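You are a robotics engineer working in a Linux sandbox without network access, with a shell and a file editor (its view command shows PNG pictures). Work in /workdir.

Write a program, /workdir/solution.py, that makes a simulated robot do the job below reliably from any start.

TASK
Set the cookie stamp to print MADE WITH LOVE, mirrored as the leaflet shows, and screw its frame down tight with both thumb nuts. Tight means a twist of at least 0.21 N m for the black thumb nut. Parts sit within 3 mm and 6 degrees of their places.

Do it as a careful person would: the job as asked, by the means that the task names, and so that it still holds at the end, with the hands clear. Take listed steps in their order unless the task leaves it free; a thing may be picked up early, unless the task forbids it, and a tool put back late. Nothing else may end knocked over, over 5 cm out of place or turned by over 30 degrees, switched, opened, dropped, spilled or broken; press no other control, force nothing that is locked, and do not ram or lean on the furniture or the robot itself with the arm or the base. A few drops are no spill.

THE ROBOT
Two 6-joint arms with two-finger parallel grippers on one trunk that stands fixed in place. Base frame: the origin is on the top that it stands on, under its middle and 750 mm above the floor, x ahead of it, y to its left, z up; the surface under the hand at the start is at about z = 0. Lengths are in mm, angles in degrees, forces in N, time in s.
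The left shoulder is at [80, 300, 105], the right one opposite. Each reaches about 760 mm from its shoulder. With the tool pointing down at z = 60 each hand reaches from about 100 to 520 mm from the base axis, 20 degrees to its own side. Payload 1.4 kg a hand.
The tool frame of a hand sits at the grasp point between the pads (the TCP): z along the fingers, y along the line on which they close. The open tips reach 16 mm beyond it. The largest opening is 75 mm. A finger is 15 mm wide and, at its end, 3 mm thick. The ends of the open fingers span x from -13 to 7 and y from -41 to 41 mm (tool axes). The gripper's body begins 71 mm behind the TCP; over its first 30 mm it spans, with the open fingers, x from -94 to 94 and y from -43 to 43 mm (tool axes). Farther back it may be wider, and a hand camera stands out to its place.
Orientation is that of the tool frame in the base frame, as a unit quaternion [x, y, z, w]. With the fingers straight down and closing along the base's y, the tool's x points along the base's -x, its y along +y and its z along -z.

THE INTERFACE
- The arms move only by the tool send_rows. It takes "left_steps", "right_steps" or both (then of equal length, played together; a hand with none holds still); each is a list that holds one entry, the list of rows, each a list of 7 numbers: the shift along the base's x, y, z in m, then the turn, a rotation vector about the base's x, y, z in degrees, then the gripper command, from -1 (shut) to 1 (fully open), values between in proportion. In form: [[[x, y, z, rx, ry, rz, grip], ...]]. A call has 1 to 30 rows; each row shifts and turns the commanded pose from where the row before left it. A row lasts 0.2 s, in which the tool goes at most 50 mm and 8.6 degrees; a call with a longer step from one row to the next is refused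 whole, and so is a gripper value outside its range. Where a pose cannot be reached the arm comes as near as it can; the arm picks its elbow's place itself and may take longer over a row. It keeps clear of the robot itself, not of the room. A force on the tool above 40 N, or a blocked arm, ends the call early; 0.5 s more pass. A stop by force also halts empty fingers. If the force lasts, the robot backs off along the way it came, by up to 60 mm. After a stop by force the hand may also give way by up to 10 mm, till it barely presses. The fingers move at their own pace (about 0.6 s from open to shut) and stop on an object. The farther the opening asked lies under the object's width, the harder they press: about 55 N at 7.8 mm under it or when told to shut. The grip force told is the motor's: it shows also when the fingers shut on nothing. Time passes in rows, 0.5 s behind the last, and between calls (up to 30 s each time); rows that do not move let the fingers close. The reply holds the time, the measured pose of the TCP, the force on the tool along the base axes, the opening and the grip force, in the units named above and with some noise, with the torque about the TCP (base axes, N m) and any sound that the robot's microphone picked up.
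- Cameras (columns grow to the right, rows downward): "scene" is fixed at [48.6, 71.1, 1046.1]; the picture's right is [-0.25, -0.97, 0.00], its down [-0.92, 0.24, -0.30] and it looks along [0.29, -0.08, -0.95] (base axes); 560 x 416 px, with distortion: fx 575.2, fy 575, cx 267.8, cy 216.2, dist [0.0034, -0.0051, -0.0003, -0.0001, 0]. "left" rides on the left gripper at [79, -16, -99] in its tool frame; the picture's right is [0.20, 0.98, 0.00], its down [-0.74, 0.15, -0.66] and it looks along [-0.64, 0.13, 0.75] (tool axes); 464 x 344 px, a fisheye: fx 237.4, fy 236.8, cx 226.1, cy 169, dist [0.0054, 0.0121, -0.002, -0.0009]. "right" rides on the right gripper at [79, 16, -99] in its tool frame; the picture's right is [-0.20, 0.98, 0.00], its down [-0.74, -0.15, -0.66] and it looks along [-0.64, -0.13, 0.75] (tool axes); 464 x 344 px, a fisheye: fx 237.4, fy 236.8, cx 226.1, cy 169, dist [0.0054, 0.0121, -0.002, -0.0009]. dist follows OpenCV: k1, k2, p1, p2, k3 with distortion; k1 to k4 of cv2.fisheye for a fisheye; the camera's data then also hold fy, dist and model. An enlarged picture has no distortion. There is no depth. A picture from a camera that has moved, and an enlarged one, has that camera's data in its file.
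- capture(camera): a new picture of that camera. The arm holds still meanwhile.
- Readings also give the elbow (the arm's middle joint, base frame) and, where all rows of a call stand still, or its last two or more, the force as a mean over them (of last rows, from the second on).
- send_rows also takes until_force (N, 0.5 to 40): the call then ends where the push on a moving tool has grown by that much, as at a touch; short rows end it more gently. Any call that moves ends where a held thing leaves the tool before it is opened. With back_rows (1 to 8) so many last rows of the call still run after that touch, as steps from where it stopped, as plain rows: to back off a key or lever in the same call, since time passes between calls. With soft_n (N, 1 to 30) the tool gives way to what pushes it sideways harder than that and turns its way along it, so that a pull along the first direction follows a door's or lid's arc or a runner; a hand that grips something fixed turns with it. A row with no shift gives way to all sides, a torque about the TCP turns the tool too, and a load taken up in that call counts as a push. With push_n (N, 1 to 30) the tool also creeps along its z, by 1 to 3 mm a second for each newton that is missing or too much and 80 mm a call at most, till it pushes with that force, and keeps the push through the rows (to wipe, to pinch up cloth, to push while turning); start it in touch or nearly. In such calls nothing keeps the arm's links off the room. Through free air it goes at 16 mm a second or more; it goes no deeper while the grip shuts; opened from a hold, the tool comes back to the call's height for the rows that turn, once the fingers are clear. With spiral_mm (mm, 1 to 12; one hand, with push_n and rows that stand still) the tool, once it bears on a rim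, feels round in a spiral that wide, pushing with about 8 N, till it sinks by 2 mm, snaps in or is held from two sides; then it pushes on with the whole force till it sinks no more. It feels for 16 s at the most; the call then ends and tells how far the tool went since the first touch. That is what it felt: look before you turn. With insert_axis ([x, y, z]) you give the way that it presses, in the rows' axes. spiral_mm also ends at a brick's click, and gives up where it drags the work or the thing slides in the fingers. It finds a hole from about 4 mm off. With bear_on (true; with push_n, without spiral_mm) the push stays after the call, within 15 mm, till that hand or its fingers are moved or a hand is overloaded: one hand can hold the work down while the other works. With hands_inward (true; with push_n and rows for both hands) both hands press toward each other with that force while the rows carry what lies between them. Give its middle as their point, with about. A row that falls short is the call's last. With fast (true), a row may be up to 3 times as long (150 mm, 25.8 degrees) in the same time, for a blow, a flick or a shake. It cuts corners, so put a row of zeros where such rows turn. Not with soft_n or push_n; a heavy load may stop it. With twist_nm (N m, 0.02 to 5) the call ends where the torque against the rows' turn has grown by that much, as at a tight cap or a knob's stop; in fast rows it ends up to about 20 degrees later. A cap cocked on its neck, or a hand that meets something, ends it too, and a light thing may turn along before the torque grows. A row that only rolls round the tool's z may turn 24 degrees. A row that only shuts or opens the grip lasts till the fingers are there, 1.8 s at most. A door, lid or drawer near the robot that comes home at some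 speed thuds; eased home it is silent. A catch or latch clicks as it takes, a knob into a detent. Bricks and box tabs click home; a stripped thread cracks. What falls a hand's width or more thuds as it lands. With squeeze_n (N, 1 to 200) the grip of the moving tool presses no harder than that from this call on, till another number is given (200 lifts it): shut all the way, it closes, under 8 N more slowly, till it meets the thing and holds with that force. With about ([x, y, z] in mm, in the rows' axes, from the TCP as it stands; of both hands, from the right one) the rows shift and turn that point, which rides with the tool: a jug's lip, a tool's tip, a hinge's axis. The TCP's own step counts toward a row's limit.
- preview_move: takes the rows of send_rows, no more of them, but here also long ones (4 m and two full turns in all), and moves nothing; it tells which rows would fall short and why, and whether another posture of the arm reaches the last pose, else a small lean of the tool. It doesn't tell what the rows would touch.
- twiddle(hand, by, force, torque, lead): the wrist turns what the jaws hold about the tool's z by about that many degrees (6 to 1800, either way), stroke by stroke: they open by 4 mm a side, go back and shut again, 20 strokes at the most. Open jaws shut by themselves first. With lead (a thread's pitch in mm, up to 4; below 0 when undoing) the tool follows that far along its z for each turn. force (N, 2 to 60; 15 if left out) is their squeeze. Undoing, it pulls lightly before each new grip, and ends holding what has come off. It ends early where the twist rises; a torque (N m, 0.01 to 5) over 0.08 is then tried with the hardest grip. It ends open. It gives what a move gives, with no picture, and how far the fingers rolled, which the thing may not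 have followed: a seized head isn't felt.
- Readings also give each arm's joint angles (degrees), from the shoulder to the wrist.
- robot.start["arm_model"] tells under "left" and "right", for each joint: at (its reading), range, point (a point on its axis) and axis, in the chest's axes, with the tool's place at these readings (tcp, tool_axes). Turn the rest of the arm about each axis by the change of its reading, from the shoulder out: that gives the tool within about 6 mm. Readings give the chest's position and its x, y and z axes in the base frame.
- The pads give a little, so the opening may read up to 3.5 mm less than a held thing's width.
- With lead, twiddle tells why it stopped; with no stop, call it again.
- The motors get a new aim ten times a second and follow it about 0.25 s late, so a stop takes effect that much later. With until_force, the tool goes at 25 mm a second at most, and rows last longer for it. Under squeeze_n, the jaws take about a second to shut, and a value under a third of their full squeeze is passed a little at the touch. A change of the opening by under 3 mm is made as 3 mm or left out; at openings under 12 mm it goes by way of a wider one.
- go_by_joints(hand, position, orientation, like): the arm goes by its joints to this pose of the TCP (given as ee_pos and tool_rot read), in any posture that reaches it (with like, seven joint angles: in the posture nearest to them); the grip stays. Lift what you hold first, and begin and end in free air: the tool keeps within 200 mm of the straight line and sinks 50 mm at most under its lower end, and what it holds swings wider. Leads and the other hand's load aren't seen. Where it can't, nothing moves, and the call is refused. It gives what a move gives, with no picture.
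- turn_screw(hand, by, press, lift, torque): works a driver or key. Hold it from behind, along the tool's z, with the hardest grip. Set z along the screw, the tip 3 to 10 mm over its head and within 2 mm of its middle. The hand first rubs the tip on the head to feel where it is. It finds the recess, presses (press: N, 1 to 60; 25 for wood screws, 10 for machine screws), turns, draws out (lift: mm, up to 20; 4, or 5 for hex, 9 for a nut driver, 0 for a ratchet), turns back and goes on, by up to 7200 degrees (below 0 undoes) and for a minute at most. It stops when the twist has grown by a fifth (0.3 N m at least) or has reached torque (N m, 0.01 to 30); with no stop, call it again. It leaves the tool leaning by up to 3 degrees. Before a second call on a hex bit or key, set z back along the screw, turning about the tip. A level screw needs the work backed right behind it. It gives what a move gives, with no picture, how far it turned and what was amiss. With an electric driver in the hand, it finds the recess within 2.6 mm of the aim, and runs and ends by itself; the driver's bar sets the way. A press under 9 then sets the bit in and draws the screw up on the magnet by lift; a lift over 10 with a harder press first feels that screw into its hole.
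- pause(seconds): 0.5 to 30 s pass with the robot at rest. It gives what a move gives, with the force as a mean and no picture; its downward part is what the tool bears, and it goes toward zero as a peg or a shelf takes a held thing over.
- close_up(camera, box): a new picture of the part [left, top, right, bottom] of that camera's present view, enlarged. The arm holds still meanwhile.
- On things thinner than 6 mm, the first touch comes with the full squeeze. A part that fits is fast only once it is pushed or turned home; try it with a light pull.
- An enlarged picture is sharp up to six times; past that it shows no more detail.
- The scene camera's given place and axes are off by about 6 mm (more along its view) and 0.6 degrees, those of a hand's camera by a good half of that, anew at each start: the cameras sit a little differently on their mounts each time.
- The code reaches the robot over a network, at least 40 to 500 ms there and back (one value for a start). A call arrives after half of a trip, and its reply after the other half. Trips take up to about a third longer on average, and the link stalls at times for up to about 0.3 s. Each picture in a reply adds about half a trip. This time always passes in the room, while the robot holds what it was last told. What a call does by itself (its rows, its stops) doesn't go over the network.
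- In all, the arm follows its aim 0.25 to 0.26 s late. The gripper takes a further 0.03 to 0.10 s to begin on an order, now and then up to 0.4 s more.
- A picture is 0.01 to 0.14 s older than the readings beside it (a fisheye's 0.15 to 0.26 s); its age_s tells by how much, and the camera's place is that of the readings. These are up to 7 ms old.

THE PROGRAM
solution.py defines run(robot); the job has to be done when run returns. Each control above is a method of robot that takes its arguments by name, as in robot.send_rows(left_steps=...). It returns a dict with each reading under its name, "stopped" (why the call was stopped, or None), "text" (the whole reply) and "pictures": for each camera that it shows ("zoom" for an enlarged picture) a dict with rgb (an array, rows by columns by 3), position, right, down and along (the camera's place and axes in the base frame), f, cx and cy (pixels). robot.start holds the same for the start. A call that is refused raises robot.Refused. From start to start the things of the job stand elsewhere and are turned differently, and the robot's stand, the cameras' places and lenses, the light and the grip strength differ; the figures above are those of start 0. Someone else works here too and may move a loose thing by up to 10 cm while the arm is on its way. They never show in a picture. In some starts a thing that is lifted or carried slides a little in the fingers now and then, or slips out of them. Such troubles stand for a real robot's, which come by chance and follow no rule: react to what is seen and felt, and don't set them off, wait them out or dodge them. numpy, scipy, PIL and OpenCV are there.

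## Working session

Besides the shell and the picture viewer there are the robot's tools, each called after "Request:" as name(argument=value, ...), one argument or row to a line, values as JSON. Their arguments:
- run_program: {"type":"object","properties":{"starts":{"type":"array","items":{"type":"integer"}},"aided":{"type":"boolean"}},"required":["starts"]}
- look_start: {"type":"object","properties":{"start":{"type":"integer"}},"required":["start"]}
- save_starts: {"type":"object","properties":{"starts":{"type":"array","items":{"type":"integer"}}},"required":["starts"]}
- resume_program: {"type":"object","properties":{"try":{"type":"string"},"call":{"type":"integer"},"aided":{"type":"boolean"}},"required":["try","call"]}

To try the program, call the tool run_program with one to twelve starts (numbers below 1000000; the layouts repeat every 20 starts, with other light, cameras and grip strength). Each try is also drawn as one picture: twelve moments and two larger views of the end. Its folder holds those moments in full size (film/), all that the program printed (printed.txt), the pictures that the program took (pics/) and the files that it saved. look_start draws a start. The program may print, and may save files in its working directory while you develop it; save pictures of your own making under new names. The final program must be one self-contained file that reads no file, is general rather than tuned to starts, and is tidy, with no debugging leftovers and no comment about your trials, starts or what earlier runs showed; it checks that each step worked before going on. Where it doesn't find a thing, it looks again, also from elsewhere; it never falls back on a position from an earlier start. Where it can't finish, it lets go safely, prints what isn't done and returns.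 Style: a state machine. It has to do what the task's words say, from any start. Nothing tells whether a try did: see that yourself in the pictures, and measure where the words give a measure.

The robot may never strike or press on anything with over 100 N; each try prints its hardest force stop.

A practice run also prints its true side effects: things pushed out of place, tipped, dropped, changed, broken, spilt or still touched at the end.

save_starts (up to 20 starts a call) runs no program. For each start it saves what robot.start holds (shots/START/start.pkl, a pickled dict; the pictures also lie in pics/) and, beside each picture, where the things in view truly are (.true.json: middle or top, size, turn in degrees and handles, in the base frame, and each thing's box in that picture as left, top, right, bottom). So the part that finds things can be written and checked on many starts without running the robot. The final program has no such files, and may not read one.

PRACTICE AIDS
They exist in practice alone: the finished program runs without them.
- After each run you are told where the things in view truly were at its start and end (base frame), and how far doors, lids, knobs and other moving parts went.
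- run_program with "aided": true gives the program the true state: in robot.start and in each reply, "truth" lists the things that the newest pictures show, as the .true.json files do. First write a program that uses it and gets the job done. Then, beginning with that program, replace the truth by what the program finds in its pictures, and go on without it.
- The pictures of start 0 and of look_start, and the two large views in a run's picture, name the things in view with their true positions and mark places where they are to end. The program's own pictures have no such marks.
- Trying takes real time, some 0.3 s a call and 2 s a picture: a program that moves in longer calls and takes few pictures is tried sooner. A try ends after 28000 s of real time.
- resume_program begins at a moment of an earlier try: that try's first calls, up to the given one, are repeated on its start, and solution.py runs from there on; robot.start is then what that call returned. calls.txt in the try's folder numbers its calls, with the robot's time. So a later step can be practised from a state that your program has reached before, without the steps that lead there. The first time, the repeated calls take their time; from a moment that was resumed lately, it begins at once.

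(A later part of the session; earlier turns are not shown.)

Request:
run_program(
  starts=[60,61,62,63,65,67,69,77,73,74,66,78],
)

```text
start 60: the program ran to its end; ended at 1959 s after 869 calls; force stops 0; side effects: none; picture: runs/021_start60/film.png
truly, at the start (base frame, mm): cookie stamp block middle [303.0, -115.0, 22.0], turned -80.0 degrees; letter m tile middle [292.0, 234.0, 16.0], turned 45.0 degrees; letter a tile middle [402.0, 35.0, 12.0], turned -114.0 degrees; letter d tile middle [380.0, 302.0, 16.0], turned 39.0 degrees; letter e tile middle [243.0, 278.0, 12.0], turned -104.0 degrees; letter m tile middle [356.0, 181.0, 16.0], turned 70.0 degrees; letter i tile middle [471.0, 60.0, 8.0], turned -96.0 degrees; letter t tile middle [280.0, 291.0, 16.0], turned -119.0 degrees; letter h tile middle [243.0, 154.0, 12.0], turned 169.0 degrees; letter l tile middle [410.0, 165.0, 16.0], turned -123.0 degrees; letter o tile middle [271.0, 190.0, 16.0], turned 89.0 degrees; letter v tile middle [339.0, 137.0, 16.0], turned 129.0 degrees; letter e tile middle [447.0, 263.0, 12.0], turned -88.0 degrees; fluted stamp frame middle [382.0, -365.0, 21.0], turned -90.0 degrees; black thumb nut middle [273.0, -378.0, 18.0], turned 142.0 degrees; black thumb nut middle [265.0, -436.0, 18.0], turned -105.0 degrees
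truly, at the end (base frame, mm): cookie stamp block middle [304.0, -114.0, 22.0], turned -80.0 degrees; letter m tile middle [343.0, -140.0, 31.0], turned -81.0 degrees; letter a tile middle [339.0, -119.0, 31.0], turned -81.0 degrees; letter d tile middle [335.0, -97.0, 31.0], turned -80.0 degrees; letter e tile middle [331.0, -77.0, 31.0], turned -81.0 degrees; letter m tile middle [309.0, -145.0, 31.0], turned 100.0 degrees; letter i tile middle [305.0, -125.0, 31.0], turned -80.0 degrees; letter t tile middle [302.0, -103.0, 31.0], turned -80.0 degrees; letter h tile middle [298.0, -82.0, 31.0], turned 100.0 degrees; letter l tile middle [275.0, -151.0, 31.0], turned -80.0 degrees; letter o tile middle [272.0, -130.0, 31.0], turned 100.0 degrees; letter v tile middle [268.0, -109.0, 31.0], turned -81.0 degrees; letter e tile middle [264.0, -88.0, 31.0], turned -80.0 degrees; fluted stamp frame middle [304.0, -115.0, 39.0], turned -81.0 degrees; black thumb nut middle [288.0, -23.0, 39.0], turned 139.0 degrees; black thumb nut middle [319.0, -205.0, 39.0], turned -97.0 degrees
376 The tile E is on the block.
421 The tile D is on the block.
472 The tile A is on the block.
518 The tile M is on the block.
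559 The tile H is on the block.
609 The tile T is on the block.
617 Setback: the tile M is not where it was.
716 The tile M is on the block.
725 Setback: the tile with its letter hidden needs another grasp.
882 The tile I is on the block.
935 The tile E is on the block.
1032 The tile V is on the block.
1082 The tile O is on the block.
1136 The tile L is on the block.
1219 The frame is on the block.
1315 The thumb nut is on the block.
1611 The thumb nut is tight.
1650 The thumb nut is on the block.
1944 The thumb nut is tight.
1959 The stamp is set and screwed down.

start 61: the program ran to its end; ended at 2585 s after 991 calls; force stops 0; side effects: none; picture: runs/021_start61/film.png
truly, at the start (base frame, mm): cookie stamp block middle [271.0, -105.0, 22.0], turned 53.0 degrees; letter m tile middle [448.0, 258.0, 12.0], turned -1.0 degrees; letter a tile middle [353.0, 252.0, 16.0], turned 94.0 degrees; letter d tile middle [445.0, 160.0, 12.0], turned 101.0 degrees; letter e tile middle [388.0, 127.0, 16.0], turned -179.0 degrees; letter m tile middle [246.0, 182.0, 12.0], turned 16.0 degrees; letter i tile middle [247.0, 325.0, 12.0], turned -124.0 degrees; letter t tile middle [328.0, 203.0, 16.0], turned 98.0 degrees; letter h tile middle [379.0, 182.0, 16.0], turned 34.0 degrees; letter l tile middle [277.0, 87.0, 16.0], turned 56.0 degrees; letter o tile middle [308.0, 335.0, 12.0], turned 1.0 degrees; letter v tile middle [342.0, 162.0, 16.0], turned 93.0 degrees; letter e tile middle [279.0, 147.0, 16.0], turned -70.0 degrees; fluted stamp frame middle [382.0, -383.0, 21.0], turned -96.0 degrees; black thumb nut middle [280.0, -307.0, 18.0], turned 65.0 degrees; black thumb nut middle [267.0, -485.0, 18.0], turned -56.0 degrees
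truly, at the end (base frame, mm): cookie stamp block middle [270.0, -106.0, 22.0], turned 52.0 degrees; letter m tile middle [277.0, -152.0, 31.0], turned -128.0 degrees; letter a tile middle [290.0, -135.0, 31.0], turned -128.0 degrees; letter d tile middle [303.0, -118.0, 31.0], turned -127.0 degrees; letter e tile middle [316.0, -101.0, 31.0], turned -129.0 degrees; letter m tile middle [250.0, -131.0, 31.0], turned 52.0 degrees; letter i tile middle [263.0, -114.0, 31.0], turned 52.0 degrees; letter t tile middle [276.0, -98.0, 31.0], turned -128.0 degrees; letter h tile middle [290.0, -80.0, 31.0], turned 52.0 degrees; letter l tile middle [223.0, -111.0, 31.0], turned -128.0 degrees; letter o tile middle [236.0, -94.0, 31.0], turned -128.0 degrees; letter v tile middle [250.0, -77.0, 31.0], turned -129.0 degrees; letter e tile middle [263.0, -59.0, 31.0], turned -128.0 degrees; fluted stamp frame middle [269.0, -106.0, 39.0], turned -128.0 degrees; black thumb nut middle [213.0, -179.0, 39.0], turned -28.0 degrees; black thumb nut middle [326.0, -34.0, 39.0], turned -177.0 degrees
443 The tile E is on the block.
502 The tile D is on the block.
569 The tile A is on the block.
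626 The tile M is on the block.
686 The tile H is on the block.
854 The tile T is on the block.
915 The tile I is on the block.
971 The tile M is on the block.
1018 The tile E is on the block.
1126 The tile V is on the block.
1189 The tile O is on the block.
1305 The tile L is on the block.
1397 The frame is on the block.
1450 The thumb nut is on the block.
1775 The thumb nut is tight.
2098 The thumb nut is on the block.
2568 The thumb nut is tight.
2585 The stamp is set and screwed down.

start 62: the program ran to its end; ended at 1874 s after 827 calls; force stops 0; side effects: none; picture: runs/021_start62/film.png
truly, at the start (base frame, mm): cookie stamp block middle [265.0, 29.0, 22.0], turned 6.0 degrees; letter m tile middle [243.0, 249.0, 12.0], turned -16.0 degrees; letter a tile middle [279.0, 297.0, 16.0], turned -24.0 degrees; letter d tile middle [297.0, 376.0, 16.0], turned 146.0 degrees; letter e tile middle [351.0, 132.0, 12.0], turned 143.0 degrees; letter m tile middle [371.0, 435.0, 12.0], turned 107.0 degrees; letter i tile middle [405.0, 134.0, 12.0], turned -63.0 degrees; letter t tile middle [448.0, 233.0, 12.0], turned 49.0 degrees; letter h tile middle [446.0, 175.0, 12.0], turned -70.0 degrees; letter l tile middle [351.0, 228.0, 16.0], turned -76.0 degrees; letter o tile middle [302.0, 236.0, 16.0], turned 26.0 degrees; letter v tile middle [283.0, 127.0, 12.0], turned -88.0 degrees; letter e tile middle [265.0, 435.0, 12.0], turned 131.0 degrees; fluted stamp frame middle [376.0, -269.0, 21.0], turned -94.0 degrees; black thumb nut middle [244.0, -275.0, 18.0], turned -118.0 degrees; black thumb nut middle [280.0, -175.0, 18.0], turned 34.0 degrees
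truly, at the end (base frame, mm): cookie stamp block middle [265.0, 29.0, 22.0], turned 6.0 degrees; letter m tile middle [233.0, 25.0, 31.0], turned 6.0 degrees; letter a tile middle [258.0, -6.0, 31.0], turned -174.0 degrees; letter d tile middle [279.0, -4.0, 31.0], turned -174.0 degrees; letter e tile middle [294.0, 66.0, 31.0], turned -174.0 degrees; letter m tile middle [237.0, -8.0, 31.0], turned -174.0 degrees; letter i tile middle [254.0, 28.0, 31.0], turned 6.0 degrees; letter t tile middle [276.0, 30.0, 31.0], turned -174.0 degrees; letter h tile middle [297.0, 32.0, 31.0], turned 6.0 degrees; letter l tile middle [230.0, 59.0, 31.0], turned -174.0 degrees; letter o tile middle [251.0, 61.0, 31.0], turned 6.0 degrees; letter v tile middle [272.0, 64.0, 31.0], turned -174.0 degrees; letter e tile middle [301.0, -2.0, 31.0], turned -174.0 degrees; fluted stamp frame middle [265.0, 28.0, 39.0], turned 6.0 degrees; black thumb nut middle [357.0, 38.0, 39.0], turned -104.0 degrees; black thumb nut middle [174.0, 19.0, 39.0], turned 136.0 degrees
316 The tile E is on the block.
366 The tile D is on the block.
415 The tile A is on the block.
481 The tile M is on the block.
546 The tile H is on the block.
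652 The tile T is on the block.
707 The tile I is on the block.
758 The tile M is on the block.
804 The tile E is on the block.
868 The tile V is on the block.
975 The tile O is on the block.
1020 The tile L is on the block.
1095 The frame is on the block.
1156 The thumb nut is on the block.
1436 The thumb nut is tight.
1505 The thumb nut is on the block.
1848 The thumb nut is tight.
1874 The stamp is set and screwed down.

start 63: the program ran to its end; ended at 1680 s after 816 calls; force stops 0; side effects: none; picture: runs/021_start63/film.png
truly, at the start (base frame, mm): cookie stamp block middle [256.0, -96.0, 22.0], turned -177.0 degrees; letter m tile middle [445.0, 222.0, 16.0], turned 44.0 degrees; letter a tile middle [442.0, 186.0, 16.0], turned 11.0 degrees; letter d tile middle [330.0, 148.0, 16.0], turned 54.0 degrees; letter e tile middle [258.0, 166.0, 16.0], turned -133.0 degrees; letter m tile middle [420.0, 136.0, 16.0], turned -26.0 degrees; letter i tile middle [265.0, 326.0, 12.0], turned 140.0 degrees; letter t tile middle [318.0, 209.0, 16.0], turned -40.0 degrees; letter h tile middle [426.0, 271.0, 16.0], turned 84.0 degrees; letter l tile middle [249.0, 271.0, 16.0], turned 160.0 degrees; letter o tile middle [360.0, 197.0, 16.0], turned 165.0 degrees; letter v tile middle [242.0, 39.0, 12.0], turned 84.0 degrees; letter e tile middle [247.0, 181.0, 16.0], turned 49.0 degrees; fluted stamp frame middle [379.0, -353.0, 21.0], turned -87.0 degrees; black thumb nut middle [301.0, -424.0, 18.0], turned 92.0 degrees; black thumb nut middle [272.0, -264.0, 18.0], turned -179.0 degrees
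truly, at the end (base frame, mm): cookie stamp block middle [256.0, -97.0, 22.0], turned -176.0 degrees; letter m tile middle [224.0, -99.0, 31.0], turned 4.0 degrees; letter a tile middle [248.0, -132.0, 31.0], turned -176.0 degrees; letter d tile middle [270.0, -130.0, 31.0], turned -176.0 degrees; letter e tile middle [290.0, -129.0, 31.0], turned -176.0 degrees; letter m tile middle [226.0, -133.0, 31.0], turned -176.0 degrees; letter i tile middle [245.0, -98.0, 31.0], turned 4.0 degrees; letter t tile middle [267.0, -96.0, 31.0], turned -176.0 degrees; letter h tile middle [289.0, -95.0, 31.0], turned -176.0 degrees; letter l tile middle [222.0, -65.0, 31.0], turned -176.0 degrees; letter o tile middle [243.0, -64.0, 31.0], turned -176.0 degrees; letter v tile middle [265.0, -63.0, 31.0], turned -176.0 degrees; letter e tile middle [286.0, -61.0, 31.0], turned -176.0 degrees; fluted stamp frame middle [256.0, -97.0, 39.0], turned -176.0 degrees; black thumb nut middle [165.0, -103.0, 39.0], turned -166.0 degrees; black thumb nut middle [348.0, -91.0, 39.0], turned 78.0 degrees
287 The tile E is on the block.
334 The tile D is on the block.
347 Setback: something lies where the table was free.
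430 The tile A is on the block.
491 The tile M is on the block.
555 The tile H is on the block.
598 The tile T is on the block.
642 The tile I is on the block.
694 The tile M is on the block.
703 Setback: the tile E needs another grasp.
792 The tile E is on the block.
830 The tile V is on the block.
872 The tile O is on the block.
912 The tile L is on the block.
970 The frame is on the block.
1020 The thumb nut is on the block.
1356 The thumb nut is tight.
1392 The thumb nut is on the block.
1671 The thumb nut is tight.
1680 The stamp is set and screwed down.

start 65: the program ran to its end; ended at 2112 s after 926 calls; force stops 0; side effects: none; picture: runs/021_start65/film.png
truly, at the start (base frame, mm): cookie stamp block middle [331.0, -14.0, 22.0], turned -49.0 degrees; letter m tile middle [340.0, 371.0, 16.0], turned -33.0 degrees; letter a tile middle [383.0, 288.0, 16.0], turned -49.0 degrees; letter d tile middle [275.0, 262.0, 9.0], turned -167.0 degrees; letter e tile middle [391.0, 177.0, 16.0], turned 177.0 degrees; letter m tile middle [345.0, 285.0, 16.0], turned -90.0 degrees; letter i tile middle [495.0, 233.0, 12.0], turned -106.0 degrees; letter t tile middle [338.0, 225.0, 16.0], turned -146.0 degrees; letter h tile middle [404.0, 138.0, 12.0], turned 11.0 degrees; letter l tile middle [453.0, 298.0, 16.0], turned -10.0 degrees; letter o tile middle [409.0, 243.0, 16.0], turned 26.0 degrees; letter v tile middle [345.0, 187.0, 16.0], turned -90.0 degrees; letter e tile middle [356.0, 330.0, 16.0], turned -144.0 degrees; fluted stamp frame middle [436.0, -329.0, 21.0], turned -180.0 degrees; black thumb nut middle [403.0, -215.0, 18.0], turned 162.0 degrees; black thumb nut middle [292.0, -281.0, 18.0], turned 169.0 degrees
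truly, at the end (base frame, mm): cookie stamp block middle [329.0, -15.0, 22.0], turned -51.0 degrees; letter m tile middle [349.0, -40.0, 31.0], turned 129.0 degrees; letter a tile middle [362.0, -2.0, 31.0], turned -51.0 degrees; letter d tile middle [349.0, 15.0, 31.0], turned -51.0 degrees; letter e tile middle [335.0, 32.0, 31.0], turned -51.0 degrees; letter m tile middle [376.0, -18.0, 31.0], turned -51.0 degrees; letter i tile middle [336.0, -23.0, 31.0], turned 129.0 degrees; letter t tile middle [322.0, -7.0, 31.0], turned -51.0 degrees; letter h tile middle [308.0, 10.0, 31.0], turned -51.0 degrees; letter l tile middle [323.0, -61.0, 31.0], turned -51.0 degrees; letter o tile middle [309.0, -45.0, 31.0], turned -51.0 degrees; letter v tile middle [296.0, -28.0, 31.0], turned -51.0 degrees; letter e tile middle [282.0, -11.0, 31.0], turned -51.0 degrees; fluted stamp frame middle [330.0, -15.0, 39.0], turned -51.0 degrees; black thumb nut middle [387.0, -86.0, 39.0], turned 81.0 degrees; black thumb nut middle [271.0, 56.0, 39.0], turned -157.0 degrees
330 The tile E is on the block.
376 The tile A is on the block.
422 The tile M is on the block.
520 The tile D is on the block.
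573 The tile H is on the block.
667 The tile T is on the block.
758 The tile M is on the block.
950 The tile I is on the block.
1051 The tile E is on the block.
1095 The tile V is on the block.
1144 The tile O is on the block.
1206 The tile L is on the block.
1287 The frame is on the block.
1340 The thumb nut is on the block.
1696 The thumb nut is tight.
1740 The thumb nut is on the block.
2101 The thumb nut is tight.
2111 The stamp is set and screwed down.

start 67: the program ran to its end; ended at 1960 s after 937 calls; force stops 0; side effects: none; picture: runs/021_start67/film.png
truly, at the start (base frame, mm): cookie stamp block middle [306.0, -100.0, 22.0], turned -149.0 degrees; letter m tile middle [497.0, 142.0, 12.0], turned -58.0 degrees; letter a tile middle [416.0, 134.0, 16.0], turned 154.0 degrees; letter d tile middle [337.0, 27.0, 12.0], turned 130.0 degrees; letter e tile middle [292.0, 291.0, 12.0], turned -119.0 degrees; letter m tile middle [408.0, 334.0, 12.0], turned -158.0 degrees; letter i tile middle [361.0, 152.0, 16.0], turned 167.0 degrees; letter t tile middle [431.0, 267.0, 16.0], turned -103.0 degrees; letter h tile middle [431.0, 176.0, 16.0], turned 139.0 degrees; letter l tile middle [393.0, 67.0, 16.0], turned 27.0 degrees; letter o tile middle [382.0, 205.0, 16.0], turned 27.0 degrees; letter v tile middle [504.0, 79.0, 12.0], turned 161.0 degrees; letter e tile middle [322.0, 115.0, 16.0], turned -2.0 degrees; fluted stamp frame middle [414.0, -357.0, 21.0], turned -94.0 degrees; black thumb nut middle [304.0, -259.0, 18.0], turned -166.0 degrees; black thumb nut middle [294.0, -366.0, 18.0], turned -118.0 degrees
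truly, at the end (base frame, mm): cookie stamp block middle [304.0, -98.0, 22.0], turned -148.0 degrees; letter m tile middle [277.0, -115.0, 31.0], turned 32.0 degrees; letter a tile middle [313.0, -132.0, 31.0], turned -148.0 degrees; letter d tile middle [331.0, -121.0, 31.0], turned -148.0 degrees; letter e tile middle [349.0, -110.0, 31.0], turned -148.0 degrees; letter m tile middle [295.0, -144.0, 31.0], turned -148.0 degrees; letter i tile middle [295.0, -103.0, 31.0], turned -148.0 degrees; letter t tile middle [313.0, -92.0, 31.0], turned -148.0 degrees; letter h tile middle [332.0, -80.0, 31.0], turned 32.0 degrees; letter l tile middle [258.0, -86.0, 31.0], turned -148.0 degrees; letter o tile middle [277.0, -74.0, 31.0], turned 32.0 degrees; letter v tile middle [295.0, -63.0, 31.0], turned -149.0 degrees; letter e tile middle [314.0, -51.0, 31.0], turned -148.0 degrees; fluted stamp frame middle [305.0, -97.0, 39.0], turned 32.0 degrees; black thumb nut middle [226.0, -146.0, 39.0], turned -13.0 degrees; black thumb nut middle [382.0, -49.0, 39.0], turned -132.0 degrees
291 The tile E is on the block.
334 The tile D is on the block.
425 The tile A is on the block.
528 The tile M is on the block.
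602 The tile H is on the block.
651 The tile T is on the block.
769 The tile I is on the block.
898 The tile M is on the block.
943 The tile E is on the block.
1052 The tile V is on the block.
1103 The tile O is on the block.
1158 The tile L is on the block.
1275 The frame is on the block.
1320 The thumb nut is on the block.
1627 The thumb nut is tight.
1673 The thumb nut is on the block.
1947 The thumb nut is tight.
1960 The stamp is set and screwed down.

start 69: the program ran to its end; ended at 2154 s after 1040 calls; force stops 0; side effects: none; picture: runs/021_start69/film.png
truly, at the start (base frame, mm): cookie stamp block middle [291.0, -64.0, 22.0], turned -155.0 degrees; letter m tile middle [447.0, 363.0, 12.0], turned 119.0 degrees; letter a tile middle [287.0, 247.0, 16.0], turned 85.0 degrees; letter d tile middle [296.0, 316.0, 16.0], turned -100.0 degrees; letter e tile middle [259.0, 383.0, 12.0], turned -58.0 degrees; letter m tile middle [243.0, 178.0, 12.0], turned -1.0 degrees; letter i tile middle [242.0, 144.0, 12.0], turned -82.0 degrees; letter t tile middle [382.0, 192.0, 16.0], turned -113.0 degrees; letter h tile middle [353.0, 297.0, 16.0], turned -31.0 degrees; letter l tile middle [448.0, 181.0, 12.0], turned -1.0 degrees; letter o tile middle [402.0, 232.0, 16.0], turned -113.0 degrees; letter v tile middle [369.0, 85.0, 12.0], turned -96.0 degrees; letter e tile middle [249.0, 94.0, 12.0], turned -139.0 degrees; fluted stamp frame middle [389.0, -313.0, 21.0], turned -88.0 degrees; black thumb nut middle [271.0, -194.0, 12.0], turned 2.0 degrees; black thumb nut middle [270.0, -397.0, 18.0], turned 33.0 degrees
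truly, at the end (base frame, mm): cookie stamp block middle [256.0, 3.0, 22.0], turned -157.0 degrees; letter m tile middle [239.0, -41.0, 31.0], turned -157.0 degrees; letter a tile middle [259.0, -33.0, 31.0], turned -157.0 degrees; letter d tile middle [279.0, -24.0, 31.0], turned -157.0 degrees; letter e tile middle [299.0, -16.0, 31.0], turned -157.0 degrees; letter m tile middle [226.0, -10.0, 31.0], turned 23.0 degrees; letter i tile middle [246.0, -2.0, 31.0], turned 23.0 degrees; letter t tile middle [265.0, 7.0, 31.0], turned -157.0 degrees; letter h tile middle [285.0, 15.0, 31.0], turned 23.0 degrees; letter l tile middle [213.0, 21.0, 31.0], turned -157.0 degrees; letter o tile middle [233.0, 30.0, 31.0], turned -157.0 degrees; letter v tile middle [253.0, 38.0, 31.0], turned -157.0 degrees; letter e tile middle [272.0, 46.0, 31.0], turned -157.0 degrees; fluted stamp frame middle [255.0, 2.0, 39.0], turned -158.0 degrees; black thumb nut middle [340.0, 39.0, 39.0], turned -116.0 degrees; black thumb nut middle [171.0, -33.0, 39.0], turned 125.0 degrees
300 The tile E is on the block.
361 The tile D is on the block.
428 The tile A is on the block.
482 The tile M is on the block.
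522 The tile H is on the block.
560 The tile I is on the block.
666 The tile M is on the block.
776 The tile T is on the block.
819 The tile E is on the block.
860 The tile V is on the block.
916 The tile O is on the block.
973 Setback: the tile L could not be lined up.
1008 Setback: the tile L could not be lined up.
1072 The tile L is on the block.
1132 The frame is on the block.
1234 The thumb nut is on the block.
1522 The thumb nut is tight.
1561 The thumb nut is on the block.
1886 The thumb nut is tight.
1911 Setback: the block is not where it was.
1962 Setback: the block is not found.
1999 Setback: the thumb nut is not where it was put.
2057 Setback: the left arm stopped in row 26 (left hand): the held thing left the tool.
2059 The thumb nut has slipped out of the fingers.
2139 The thumb nut is tight.
2154 The stamp is set and screwed down.

start 77: the program ran to its end; ended at 1689 s after 833 calls; force stops 0; side effects: none; picture: runs/021_start77/film.png
truly, at the start (base frame, mm): cookie stamp block middle [321.0, 36.0, 22.0], turned -3.0 degrees; letter m tile middle [445.0, 285.0, 16.0], turned -90.0 degrees; letter a tile middle [378.0, 304.0, 16.0], turned -4.0 degrees; letter d tile middle [498.0, 385.0, 12.0], turned -88.0 degrees; letter e tile middle [404.0, 195.0, 16.0], turned -138.0 degrees; letter m tile middle [295.0, 334.0, 12.0], turned -87.0 degrees; letter i tile middle [329.0, 139.0, 12.0], turned -85.0 degrees; letter t tile middle [293.0, 283.0, 12.0], turned -129.0 degrees; letter h tile middle [473.0, 431.0, 12.0], turned 100.0 degrees; letter l tile middle [343.0, 407.0, 16.0], turned -94.0 degrees; letter o tile middle [292.0, 241.0, 12.0], turned 11.0 degrees; letter v tile middle [367.0, 186.0, 16.0], turned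 -157.0 degrees; letter e tile middle [330.0, 202.0, 16.0], turned 10.0 degrees; fluted stamp frame middle [438.0, -258.0, 21.0], turned -93.0 degrees; black thumb nut middle [309.0, -195.0, 18.0], turned -128.0 degrees; black thumb nut middle [320.0, -359.0, 18.0], turned -110.0 degrees
truly, at the end (base frame, mm): cookie stamp block middle [321.0, 41.0, 22.0], turned -2.0 degrees; letter m tile middle [353.0, 39.0, 31.0], turned 178.0 degrees; letter a tile middle [333.0, 74.0, 31.0], turned -2.0 degrees; letter d tile middle [311.0, 75.0, 31.0], turned -2.0 degrees; letter e tile middle [290.0, 75.0, 31.0], turned -2.0 degrees; letter m tile middle [354.0, 73.0, 31.0], turned -2.0 degrees; letter i tile middle [332.0, 40.0, 31.0], turned -2.0 degrees; letter t tile middle [310.0, 41.0, 31.0], turned -2.0 degrees; letter h tile middle [289.0, 41.0, 31.0], turned 178.0 degrees; letter l tile middle [352.0, 6.0, 31.0], turned -2.0 degrees; letter o tile middle [331.0, 6.0, 31.0], turned -2.0 degrees; letter v tile middle [309.0, 7.0, 31.0], turned -2.0 degrees; letter e tile middle [288.0, 7.0, 31.0], turned -2.0 degrees; fluted stamp frame middle [321.0, 40.0, 39.0], turned -2.0 degrees; black thumb nut middle [229.0, 43.0, 39.0], turned 158.0 degrees; black thumb nut middle [413.0, 38.0, 39.0], turned -137.0 degrees
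233 The tile E is on the block.
281 The tile D is on the block.
327 The tile A is on the block.
365 The tile M is on the block.
410 The tile H is on the block.
450 The tile T is on the block.
498 The tile I is on the block.
550 The tile M is on the block.
592 The tile E is on the block.
689 The tile V is on the block.
784 The tile O is on the block.
874 The tile L is on the block.
964 The frame is on the block.
1004 The thumb nut is on the block.
1273 Setback: the block is not where it was.
1327 The thumb nut is tight.
1376 The thumb nut is on the block.
1681 The thumb nut is tight.
1689 The stamp is set and screwed down.

start 73: the program ran to its end; ended at 1912 s after 898 calls; force stops 0; side effects: none; picture: runs/021_start73/film.png
truly, at the start (base frame, mm): cookie stamp block middle [282.0, -136.0, 22.0], turned 17.0 degrees; letter m tile middle [272.0, 21.0, 16.0], turned 171.0 degrees; letter a tile middle [293.0, 216.0, 16.0], turned 79.0 degrees; letter d tile middle [444.0, 248.0, 12.0], turned 98.0 degrees; letter e tile middle [297.0, 147.0, 16.0], turned 66.0 degrees; letter m tile middle [403.0, 100.0, 16.0], turned -138.0 degrees; letter i tile middle [244.0, 186.0, 12.0], turned 72.0 degrees; letter t tile middle [359.0, 80.0, 16.0], turned -15.0 degrees; letter h tile middle [445.0, 18.0, 12.0], turned 4.0 degrees; letter l tile middle [250.0, 284.0, 12.0], turned -6.0 degrees; letter o tile middle [406.0, 246.0, 16.0], turned 141.0 degrees; letter v tile middle [445.0, 175.0, 12.0], turned -39.0 degrees; letter e tile middle [295.0, 86.0, 16.0], turned -90.0 degrees; fluted stamp frame middle [384.0, -403.0, 21.0], turned -89.0 degrees; black thumb nut middle [277.0, -394.0, 18.0], turned -178.0 degrees; black thumb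 nut middle [271.0, -308.0, 18.0], turned 150.0 degrees
truly, at the end (base frame, mm): cookie stamp block middle [281.0, -135.0, 22.0], turned 17.0 degrees; letter m tile middle [251.0, -145.0, 31.0], turned 17.0 degrees; letter a tile middle [281.0, -171.0, 31.0], turned -163.0 degrees; letter d tile middle [301.0, -164.0, 31.0], turned -163.0 degrees; letter e tile middle [322.0, -158.0, 31.0], turned -163.0 degrees; letter m tile middle [261.0, -177.0, 31.0], turned -163.0 degrees; letter i tile middle [271.0, -139.0, 31.0], turned 17.0 degrees; letter t tile middle [291.0, -132.0, 31.0], turned -163.0 degrees; letter h tile middle [312.0, -126.0, 31.0], turned 18.0 degrees; letter l tile middle [241.0, -112.0, 31.0], turned -163.0 degrees; letter o tile middle [261.0, -106.0, 31.0], turned 17.0 degrees; letter v tile middle [282.0, -99.0, 31.0], turned -163.0 degrees; letter e tile middle [302.0, -93.0, 31.0], turned -163.0 degrees; fluted stamp frame middle [281.0, -136.0, 39.0], turned -163.0 degrees; black thumb nut middle [369.0, -108.0, 39.0], turned 90.0 degrees; black thumb nut middle [193.0, -163.0, 39.0], turned 89.0 degrees
294 The tile E is on the block.
388 The tile D is on the block.
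478 The tile A is on the block.
621 The tile M is on the block.
672 The tile H is on the block.
737 The tile T is on the block.
849 The tile I is on the block.
905 The tile M is on the block.
949 The tile E is on the block.
1036 The tile V is on the block.
1088 The tile O is on the block.
1157 The tile L is on the block.
1234 The frame is on the block.
1272 The thumb nut is on the block.
1554 The thumb nut is tight.
1599 The thumb nut is on the block.
1899 The thumb nut is tight.
1912 The stamp is set and screwed down.

start 74: the program ran to its end; ended at 1634 s after 780 calls; force stops 0; side effects: none; picture: runs/021_start74/film.png
truly, at the start (base frame, mm): cookie stamp block middle [255.0, -109.0, 22.0], turned -15.0 degrees; letter m tile middle [248.0, 252.0, 12.0], turned -1.0 degrees; letter a tile middle [295.0, 234.0, 16.0], turned -90.0 degrees; letter d tile middle [394.0, 184.0, 16.0], turned -118.0 degrees; letter e tile middle [258.0, 334.0, 12.0], turned -5.0 degrees; letter m tile middle [274.0, 291.0, 16.0], turned 73.0 degrees; letter i tile middle [474.0, 296.0, 8.0], turned 101.0 degrees; letter t tile middle [403.0, 140.0, 16.0], turned -53.0 degrees; letter h tile middle [242.0, 201.0, 12.0], turned -65.0 degrees; letter l tile middle [358.0, 34.0, 12.0], turned 151.0 degrees; letter o tile middle [346.0, 103.0, 16.0], turned 102.0 degrees; letter v tile middle [313.0, 36.0, 12.0], turned -146.0 degrees; letter e tile middle [282.0, 100.0, 16.0], turned -85.0 degrees; fluted stamp frame middle [359.0, -365.0, 21.0], turned -81.0 degrees; black thumb nut middle [258.0, -319.0, 18.0], turned -72.0 degrees; black thumb nut middle [232.0, -384.0, 18.0], turned 8.0 degrees
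truly, at the end (base frame, mm): cookie stamp block middle [254.0, -109.0, 22.0], turned -16.0 degrees; letter m tile middle [285.0, -118.0, 31.0], turned 164.0 degrees; letter a tile middle [274.0, -79.0, 31.0], turned -16.0 degrees; letter d tile middle [253.0, -74.0, 31.0], turned -16.0 degrees; letter e tile middle [232.0, -68.0, 31.0], turned -16.0 degrees; letter m tile middle [295.0, -85.0, 31.0], turned -16.0 degrees; letter i tile middle [264.0, -112.0, 31.0], turned 164.0 degrees; letter t tile middle [244.0, -106.0, 31.0], turned -16.0 degrees; letter h tile middle [223.0, -100.0, 31.0], turned -16.0 degrees; letter l tile middle [276.0, -151.0, 31.0], turned -16.0 degrees; letter o tile middle [255.0, -144.0, 31.0], turned 164.0 degrees; letter v tile middle [234.0, -139.0, 31.0], turned -16.0 degrees; letter e tile middle [214.0, -133.0, 31.0], turned -16.0 degrees; fluted stamp frame middle [254.0, -109.0, 39.0], turned -16.0 degrees; black thumb nut middle [166.0, -84.0, 39.0], turned -123.0 degrees; black thumb nut middle [343.0, -134.0, 39.0], turned -34.0 degrees
256 The tile E is on the block.
303 The tile D is on the block.
345 The tile A is on the block.
388 The tile M is on the block.
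434 The tile H is on the block.
477 The tile T is on the block.
568 The tile M is on the block.
731 The tile I is on the block.
779 The tile E is on the block.
826 The tile V is on the block.
864 The tile O is on the block.
918 The tile L is on the block.
978 The frame is on the block.
1017 The thumb nut is on the block.
1298 The thumb nut is tight.
1341 The thumb nut is on the block.
1622 The thumb nut is tight.
1634 The stamp is set and screwed down.

start 66: the program ran to its end; ended at 1878 s after 896 calls; force stops 0; side effects: none; picture: runs/021_start66/film.png
truly, at the start (base frame, mm): cookie stamp block middle [423.0, -56.0, 22.0], turned -99.0 degrees; letter m tile middle [338.0, 324.0, 16.0], turned -154.0 degrees; letter a tile middle [293.0, 297.0, 12.0], turned -135.0 degrees; letter d tile middle [523.0, 242.0, 8.0], turned 94.0 degrees; letter e tile middle [496.0, 349.0, 12.0], turned -131.0 degrees; letter m tile middle [455.0, 316.0, 16.0], turned -88.0 degrees; letter i tile middle [395.0, 235.0, 16.0], turned -90.0 degrees; letter t tile middle [432.0, 253.0, 16.0], turned 82.0 degrees; letter h tile middle [380.0, 196.0, 16.0], turned -78.0 degrees; letter l tile middle [490.0, 93.0, 12.0], turned -107.0 degrees; letter o tile middle [334.0, 153.0, 16.0], turned -142.0 degrees; letter v tile middle [334.0, 194.0, 16.0], turned -113.0 degrees; letter e tile middle [363.0, 384.0, 12.0], turned 88.0 degrees; fluted stamp frame middle [499.0, -344.0, 21.0], turned -3.0 degrees; black thumb nut middle [327.0, -231.0, 18.0], turned -10.0 degrees; black thumb nut middle [294.0, -319.0, 12.0], turned -51.0 degrees
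truly, at the end (base frame, mm): cookie stamp block middle [423.0, -57.0, 22.0], turned -99.0 degrees; letter m tile middle [452.0, -94.0, 31.0], turned -99.0 degrees; letter a tile middle [455.0, -72.0, 31.0], turned -99.0 degrees; letter d tile middle [458.0, -52.0, 31.0], turned -99.0 degrees; letter e tile middle [496.0, 349.0, 12.0], turned -131.0 degrees; letter m tile middle [418.0, -89.0, 31.0], turned 81.0 degrees; letter i tile middle [421.0, -67.0, 31.0], turned -99.0 degrees; letter t tile middle [424.0, -46.0, 31.0], turned -99.0 degrees; letter h tile middle [428.0, -24.0, 31.0], turned -99.0 degrees; letter l tile middle [490.0, 93.0, 12.0], turned -107.0 degrees; letter o tile middle [334.0, 153.0, 16.0], turned -142.0 degrees; letter v tile middle [334.0, 194.0, 16.0], turned -113.0 degrees; letter e tile middle [461.0, -30.0, 31.0], turned -99.0 degrees; fluted stamp frame middle [499.0, -344.0, 21.0], turned -3.0 degrees; black thumb nut middle [327.0, -231.0, 18.0], turned -10.0 degrees; black thumb nut middle [294.0, -319.0, 12.0], turned -51.0 degrees
282 The tile E is on the block.
431 The tile A is on the block.
530 Setback: the tile M could not be lined up.
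548 Setback: the tile M could not be lined up.
623 The tile M is on the block.
779 The tile D is on the block.
861 The tile H is on the block.
1095 The tile T is on the block.
1181 Setback: the tile I does not sit right.
1320 The tile M is on the block.
1878 Not done: tile I in row 2, tile E in row 3, tile V in row 3, tile O in row 3, tile L in row 3, the frame, a thumb nut, a thumb nut.

start 78: the program ran to its end; ended at 2036 s after 918 calls; force stops 0; side effects: none; picture: runs/021_start78/film.png
truly, at the start (base frame, mm): cookie stamp block middle [351.0, -44.0, 22.0], turned 13.0 degrees; letter m tile middle [415.0, 243.0, 16.0], turned 44.0 degrees; letter a tile middle [394.0, 300.0, 16.0], turned -159.0 degrees; letter d tile middle [436.0, 176.0, 16.0], turned -64.0 degrees; letter e tile middle [324.0, 337.0, 16.0], turned 139.0 degrees; letter m tile middle [493.0, 365.0, 12.0], turned 10.0 degrees; letter i tile middle [509.0, 225.0, 9.0], turned 3.0 degrees; letter t tile middle [394.0, 175.0, 16.0], turned -44.0 degrees; letter h tile middle [292.0, 109.0, 12.0], turned 129.0 degrees; letter l tile middle [389.0, 86.0, 12.0], turned 34.0 degrees; letter o tile middle [323.0, 167.0, 16.0], turned -145.0 degrees; letter v tile middle [294.0, 222.0, 12.0], turned 66.0 degrees; letter e tile middle [392.0, 383.0, 12.0], turned 160.0 degrees; fluted stamp frame middle [503.0, -357.0, 20.0], turned 168.0 degrees; black thumb nut middle [313.0, -273.0, 18.0], turned 40.0 degrees; black thumb nut middle [298.0, -214.0, 13.0], turned -81.0 degrees
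truly, at the end (base frame, mm): cookie stamp block middle [350.0, -45.0, 22.0], turned 13.0 degrees; letter m tile middle [326.0, -85.0, 31.0], turned -167.0 degrees; letter a tile middle [347.0, -81.0, 31.0], turned -167.0 degrees; letter d tile middle [368.0, -76.0, 31.0], turned -167.0 degrees; letter e tile middle [389.0, -71.0, 31.0], turned -167.0 degrees; letter m tile middle [318.0, -52.0, 31.0], turned 13.0 degrees; letter i tile middle [339.0, -48.0, 31.0], turned 13.0 degrees; letter t tile middle [361.0, -43.0, 31.0], turned -167.0 degrees; letter h tile middle [381.0, -38.0, 31.0], turned -167.0 degrees; letter l tile middle [311.0, -19.0, 31.0], turned -167.0 degrees; letter o tile middle [331.0, -15.0, 31.0], turned 13.0 degrees; letter v tile middle [352.0, -10.0, 31.0], turned -167.0 degrees; letter e tile middle [374.0, -5.0, 31.0], turned -167.0 degrees; fluted stamp frame middle [350.0, -45.0, 39.0], turned -167.0 degrees; black thumb nut middle [440.0, -25.0, 39.0], turned 176.0 degrees; black thumb nut middle [260.0, -66.0, 39.0], turned 82.0 degrees
262 The tile E is on the block.
325 The tile D is on the block.
387 The tile A is on the block.
451 The tile M is on the block.
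502 The tile H is on the block.
555 The tile T is on the block.
614 The tile M is on the block.
907 The tile I is on the block.
962 The tile E is on the block.
1012 The tile V is on the block.
1079 The tile O is on the block.
1133 The tile L is on the block.
1222 Setback: the frame could not be lined up.
1270 The frame is on the block.
1326 The thumb nut is on the block.
1612 The thumb nut is tight.
1655 The thumb nut is on the block.
2022 The thumb nut is tight.
2036 The stamp is set and screwed down.
```

```bash
cd /workdir; grep -n "" runs/021_start66/log.txt | awk -F: '$1>0' | grep -n -E "^[0-9]+:\[1(09|1|2)[0-9]+s" | cut -d: -f2- | cut -c1-200 | head -90
```

```text
26:[118s c55] overviews # 23
27:[118s c55]     fit#24 tray 0.90/420 [397.6 238.7   0.9] yaw -90.0 lean 0.5
28:[122s c57]     fit#25 tile with its letter hidden 0.99/183 [293.1 301.4  -0.6] yaw 44.9 lean 0.9
29:[125s c59]     fit#26 tile with its letter hidden 0.99/141 [338.2 328.7   2.6] yaw 25.4 lean 0.9
30:[128s c61]     fit#27 tile with its letter hidden 0.94/188 [362.5 389.1  -2.6] yaw 87.6 lean 1.0
472:[1092s c520]     press above aim -3.6 8 False [-2.5, 0.0, 8.9] [0.12, -0.02, -0.02]
473:[1093s c521]     grip (23,) 23.3 tool [425.6 -48.5  47.4] F [-2.6 -1.  -1.6]
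474:[1095s c523]     fit#180 block 1.00/405 [425.5 -53.9  29.1] yaw -98.5 lean 0.3
475:[1095s c524]     fit#181 tile T 0.84/191 [426.8 -44.2  20.1] yaw -98.9 lean 0.3
476:[1095s c524]       refit moved [ 1.  -0.2  0.   0.   0.  -0.5]
477:[1095s c524] >> The tile T is on the block.
478:[1095s c524]   RESULT tile T [ 1.  -0.2  0.   0.   0.  -0.5]
479:[1095s c524] STATE 524
480:[1095s c524] PICK tile I [395.3 238.4   4.2] 39 left (13.7, [-0.01, -0.48, -0.88]) cpu 25
481:[1112s c527]     settle left [-0.9 -1.3  0.7  0.2  0.1  0.1] F [-1.   0.5  0.2]
482:[1112s c528]     fit#182 tile I 0.99/256 [396.3 240.1   1.6] yaw 89.8 lean 0.4
483:[1116s c530]     settle left [-1.7  1.2 -0.3 -0.2 -0.   0.4] F [ 0.9  0.1 -0.4]
484:[1120s c531]     settle left [-1.2 -0.4  0.2  0.  -0.   0.2] F [0.4 0.1 1.3]
485:[1122s c532]     grip (0, 25) 13.0 tool [396.2 246.3  31.7] F [1.7 0.4 0.7]
486:[1124s c534]     fit#183 tile I 0.77/113 [394.5 239.9  33.7] yaw 89.6 lean 0.8
487:[1124s c534]       refit moved [-0.2  0.1  1.8  0.1  0.5 -0. ]
488:[1124s c534]     held vs grasp [ 0.1 -0.1 -1.6  0.1 -0.5 -0. ]
489:[1134s c536]     settle left [ 3.3 -1.8  7.4  0.8  0.3 -0.1] F [-1.2  1.4 -1.5]
490:[1134s c537]     fit#184 tile I 0.81/113 [421.6 -64.9  43.4] yaw 81.3 lean 0.7
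491:[1134s c537]       refit moved [-0.1  0.  -0.1  0.   0.4  0. ]
492:[1134s c537]     held vs grasp [ 0.  -0.1 -1.4  0.1 -0.9 -0.1]
493:[1134s c538]     fit#185 block 0.88/404 [423.8 -53.7  28.8] yaw -98.9 lean 0.2
494:[1137s c539]     settle left [ 0.5 -0.1  2.5  0.2  0.2  0. ] F [ 1.5 -1.3  0.8]
495:[1137s c540]     fit#186 block 0.89/394 [424.6 -52.9  28.9] yaw -98.7 lean 0.1
496:[1141s c541]     settle left [ 0.5 -2.   2.6  0.1 -0.   0.1] F [ 1.4 -0.5 -0.1]
497:[1141s c542]     fit#187 block 0.90/403 [424.6 -53.3  28.7] yaw -98.9 lean 0.1
498:[1145s c543]     settle left [-1.2 -1.1 -0.2  0.  -0.2  0.4] F [ 0.2 -0.9  0.4]
499:[1145s c544]     fit#188 block 0.90/399 [424.1 -53.2  28.5] yaw -98.6 lean 0.0
500:[1145s c544]     lined up [-0.9  0.8  0.  -0.2  0.2 -0.6]
501:[1147s c545]     touch_down above aim 8.1
502:[1151s c547]     press above aim 7.3 8 False [3.4, -1.1, 12.3] [-0.05, 0.06, -0.04]
503:[1158s c549]     press above aim 7.6 8 True [2.3, -1.7, 11.7] [-0.03, 0.05, -0.02]
504:[1164s c551]     settle left [ 0.5 -0.4  2.4  0.4  0.1 -0.1] F [ 1.6 -2.2  0.2]
505:[1164s c552]     fit#189 tile I 0.77/113 [422.  -63.2  48.7] yaw 81.2 lean 0.4
506:[1164s c552]       refit moved [-0.  -0.1 -0.  -0.1  0.1 -0. ]
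507:[1164s c552]     held vs grasp [ 0.  -0.  -1.4  0.  -1.  -0. ]
508:[1164s c553]     fit#190 block 0.89/422 [424.5 -53.   28.9] yaw -98.6 lean 0.2
509:[1168s c554]     settle left [-2.4 -0.5 -1.8 -0.  -0.1  0.2] F [ 3.3 -3.3  1.6]
510:[1168s c555]     fit#191 block 0.90/403 [425.  -52.7  28.6] yaw -98.6 lean 0.0
511:[1172s c556]     settle left [-0.9 -1.6  0.2  0.2 -0.1  0.4] F [ 1.5 -0.1  0. ]
512:[1172s c557]     fit#192 block 0.74/412 [423.8 -52.7  28.9] yaw -98.8 lean 0.1
513:[1172s c557]     lined up [ 0.5  0.3  0.  -0.   0.  -0.2]
514:[1174s c558]     touch_down above aim 10.7
515:[1178s c560]     press above aim -1.4 8 False [2.7, -2.5, 8.9] [-0.02, 0.05, -0.01]
516:[1179s c561]     grip (23,) 23.1 tool [423.8 -57.6  49.2] F [-0.2 -0.3 -0.7]
517:[1181s c563]     fit#193 block 0.88/421 [424.2 -53.6  28.7] yaw -98.8 lean 0.1
518:[1181s c564]     fit#194 tile I 0.89/120 [421.7 -67.3  15.9] yaw 78.9 lean 1.4
519:[1181s c564]     fit#195 tile I 0.89/120 [421.7 -67.3  15.9] yaw 78.9 lean 1.4
520:[1181s c564]       refit moved [-3.2  0.3 -3.8  1.3  0.6 -2.3]
521:[1181s c564] >> Setback: the tile I does not sit right.
522:[1193s c568] overviews # 196
523:[1193s c568]     fit#197 block 0.99/323 [426.  -52.8  26.1] yaw -98.3 lean 1.0
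524:[1197s c572] overviews # 198
525:[1197s c572] things block[426, -53, 22] tray[398, 239, 5] leaflet[644, -35, 111]30 tile A[458, -68, 31] tile M[455, -90, 31] tile E[464, -25, 31] tile K[395, 338, 15] tile M[455, 319, 14] tile E[4
526:[1197s c572] STATE 572
527:[1197s c572] PICK tile I [423.6 -66.5  15.2] inf left (13.7, [0.07, 0.49, -0.87]) cpu 28
528:[1197s c572] PICK tile I [423.6 -66.5  15.2] inf None None cpu 28
529:[1197s c572] PICK tile M [455.  319.5   4.3] 41 left (13.7, [-0.03, 0.01, -1.0]) cpu 28
530:[1211s c575]     settle left [ 3.8  1.7 -2.9 -1.4 -0.5  0.4] F [-1.1  0.7 -1. ]
531:[1211s c576]     fit#199 tile M 0.92/236 [455.3 320.6   2.4] yaw -88.3 lean 1.1
532:[1211s c577]     fit#200 tile Y 0.94/278 [445.3 288.4   2.4] yaw -90.2 lean 0.9
533:[1216s c579]     settle left [ 1.9 -0.  -0.6  0.1 -0.2  0. ] F [-0.9 -0.7 -0.6]
534:[1220s c580]     settle left [ 1.  -1.3 -4.8  0.4 -0.2  0.1] F [0.7 0.1 0.1]
535:[1224s c581]     settle left [ 1.5 -1.8 -4.5  0.6 -0.1  0.1] F [-0.7  0.3  0.3]
536:[1227s c582]     settle left [ 1.7  0.2 -2.   0.2 -0.   0.1] F [-2.1  0.2  0.4]
537:[1229s c583]     grip (0, 25) 13.2 tool [455.7 317.1  33.5] F [-1.6  0.2  0.2]
538:[1232s c585]     fit#201 tile M 0.72/123 [455.  320.5  30.1] yaw -88.4 lean 1.7
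539:[1232s c585]       refit moved [ 0.3 -0.1 -1.6 -0.1 -0.5 -0. ]
540:[1232s c585]     held vs grasp [-1.5  0.1  3.7 -0.1  0.6  0. ]
541:[1250s c589]     settle left [ 0.4 -0.1  1.   0.4 -0.1  0.2] F [-0.1 -1.   0.3]
542:[1253s c591]     settle left [-0.8  0.1  0.3 -0.1  0.   0.4] F [ 0.1  1.6 -1.2]
543:[1255s c592]     touch_down above aim 3.4
544:[1257s c594]     grip (23,) 23.1 tool [192.3 -19.3  33.6] F [0.1 0.3 0.5]
545:[1260s c596]     fit#202 tile M 0.97/259 [189.6 -19.1   2.3] yaw -0.4 lean 0.7
546:[1260s c596] STATE 596
547:[1260s c596] PICK tile I [423.6 -66.5  15.2] inf left (13.7, [0.07, 0.49, -0.87]) cpu 29
548:[1260s c596] PICK tile I [423.6 -66.5  15.2] inf None None cpu 29
549:[1260s c596] PICK tile M [189.6 -19.1   0.1] 15 right (13.7, [0.16, -0.01, -0.99]) cpu 29
550:[1278s c600]     settle right [-1.7 -1.  -3.1  0.4 -0.1  0. ] F [0.9 0.8 0.3]
551:[1278s c601]     fit#203 tile M 0.97/239 [190.3 -16.1   3.2] yaw -0.2 lean 0.6
552:[1282s c603]     settle right [-1.5 -1.1  1.6  0.5 -0.1  0.5] F [-0.3 -0.1 -0.6]
553:[1286s c604]     settle right [-1.5 -0.1  0.6  0.2 -0.2  0.4] F [-0.1  2.   0.6]
554:[1288s c605]     grip (0, 25) 13.2 tool [188.3 -16.5  32.4] F [ 0.  -1.1 -0.4]
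555:[1291s c607]     fit#204 tile M 0.82/120 [191.3 -17.5  34. ] yaw -0.5 lean 0.6
556:[1291s c607]     fit#205 tile M 0.82/121 [189.9 -17.5  35.8] yaw -0.6 lean 0.4
```

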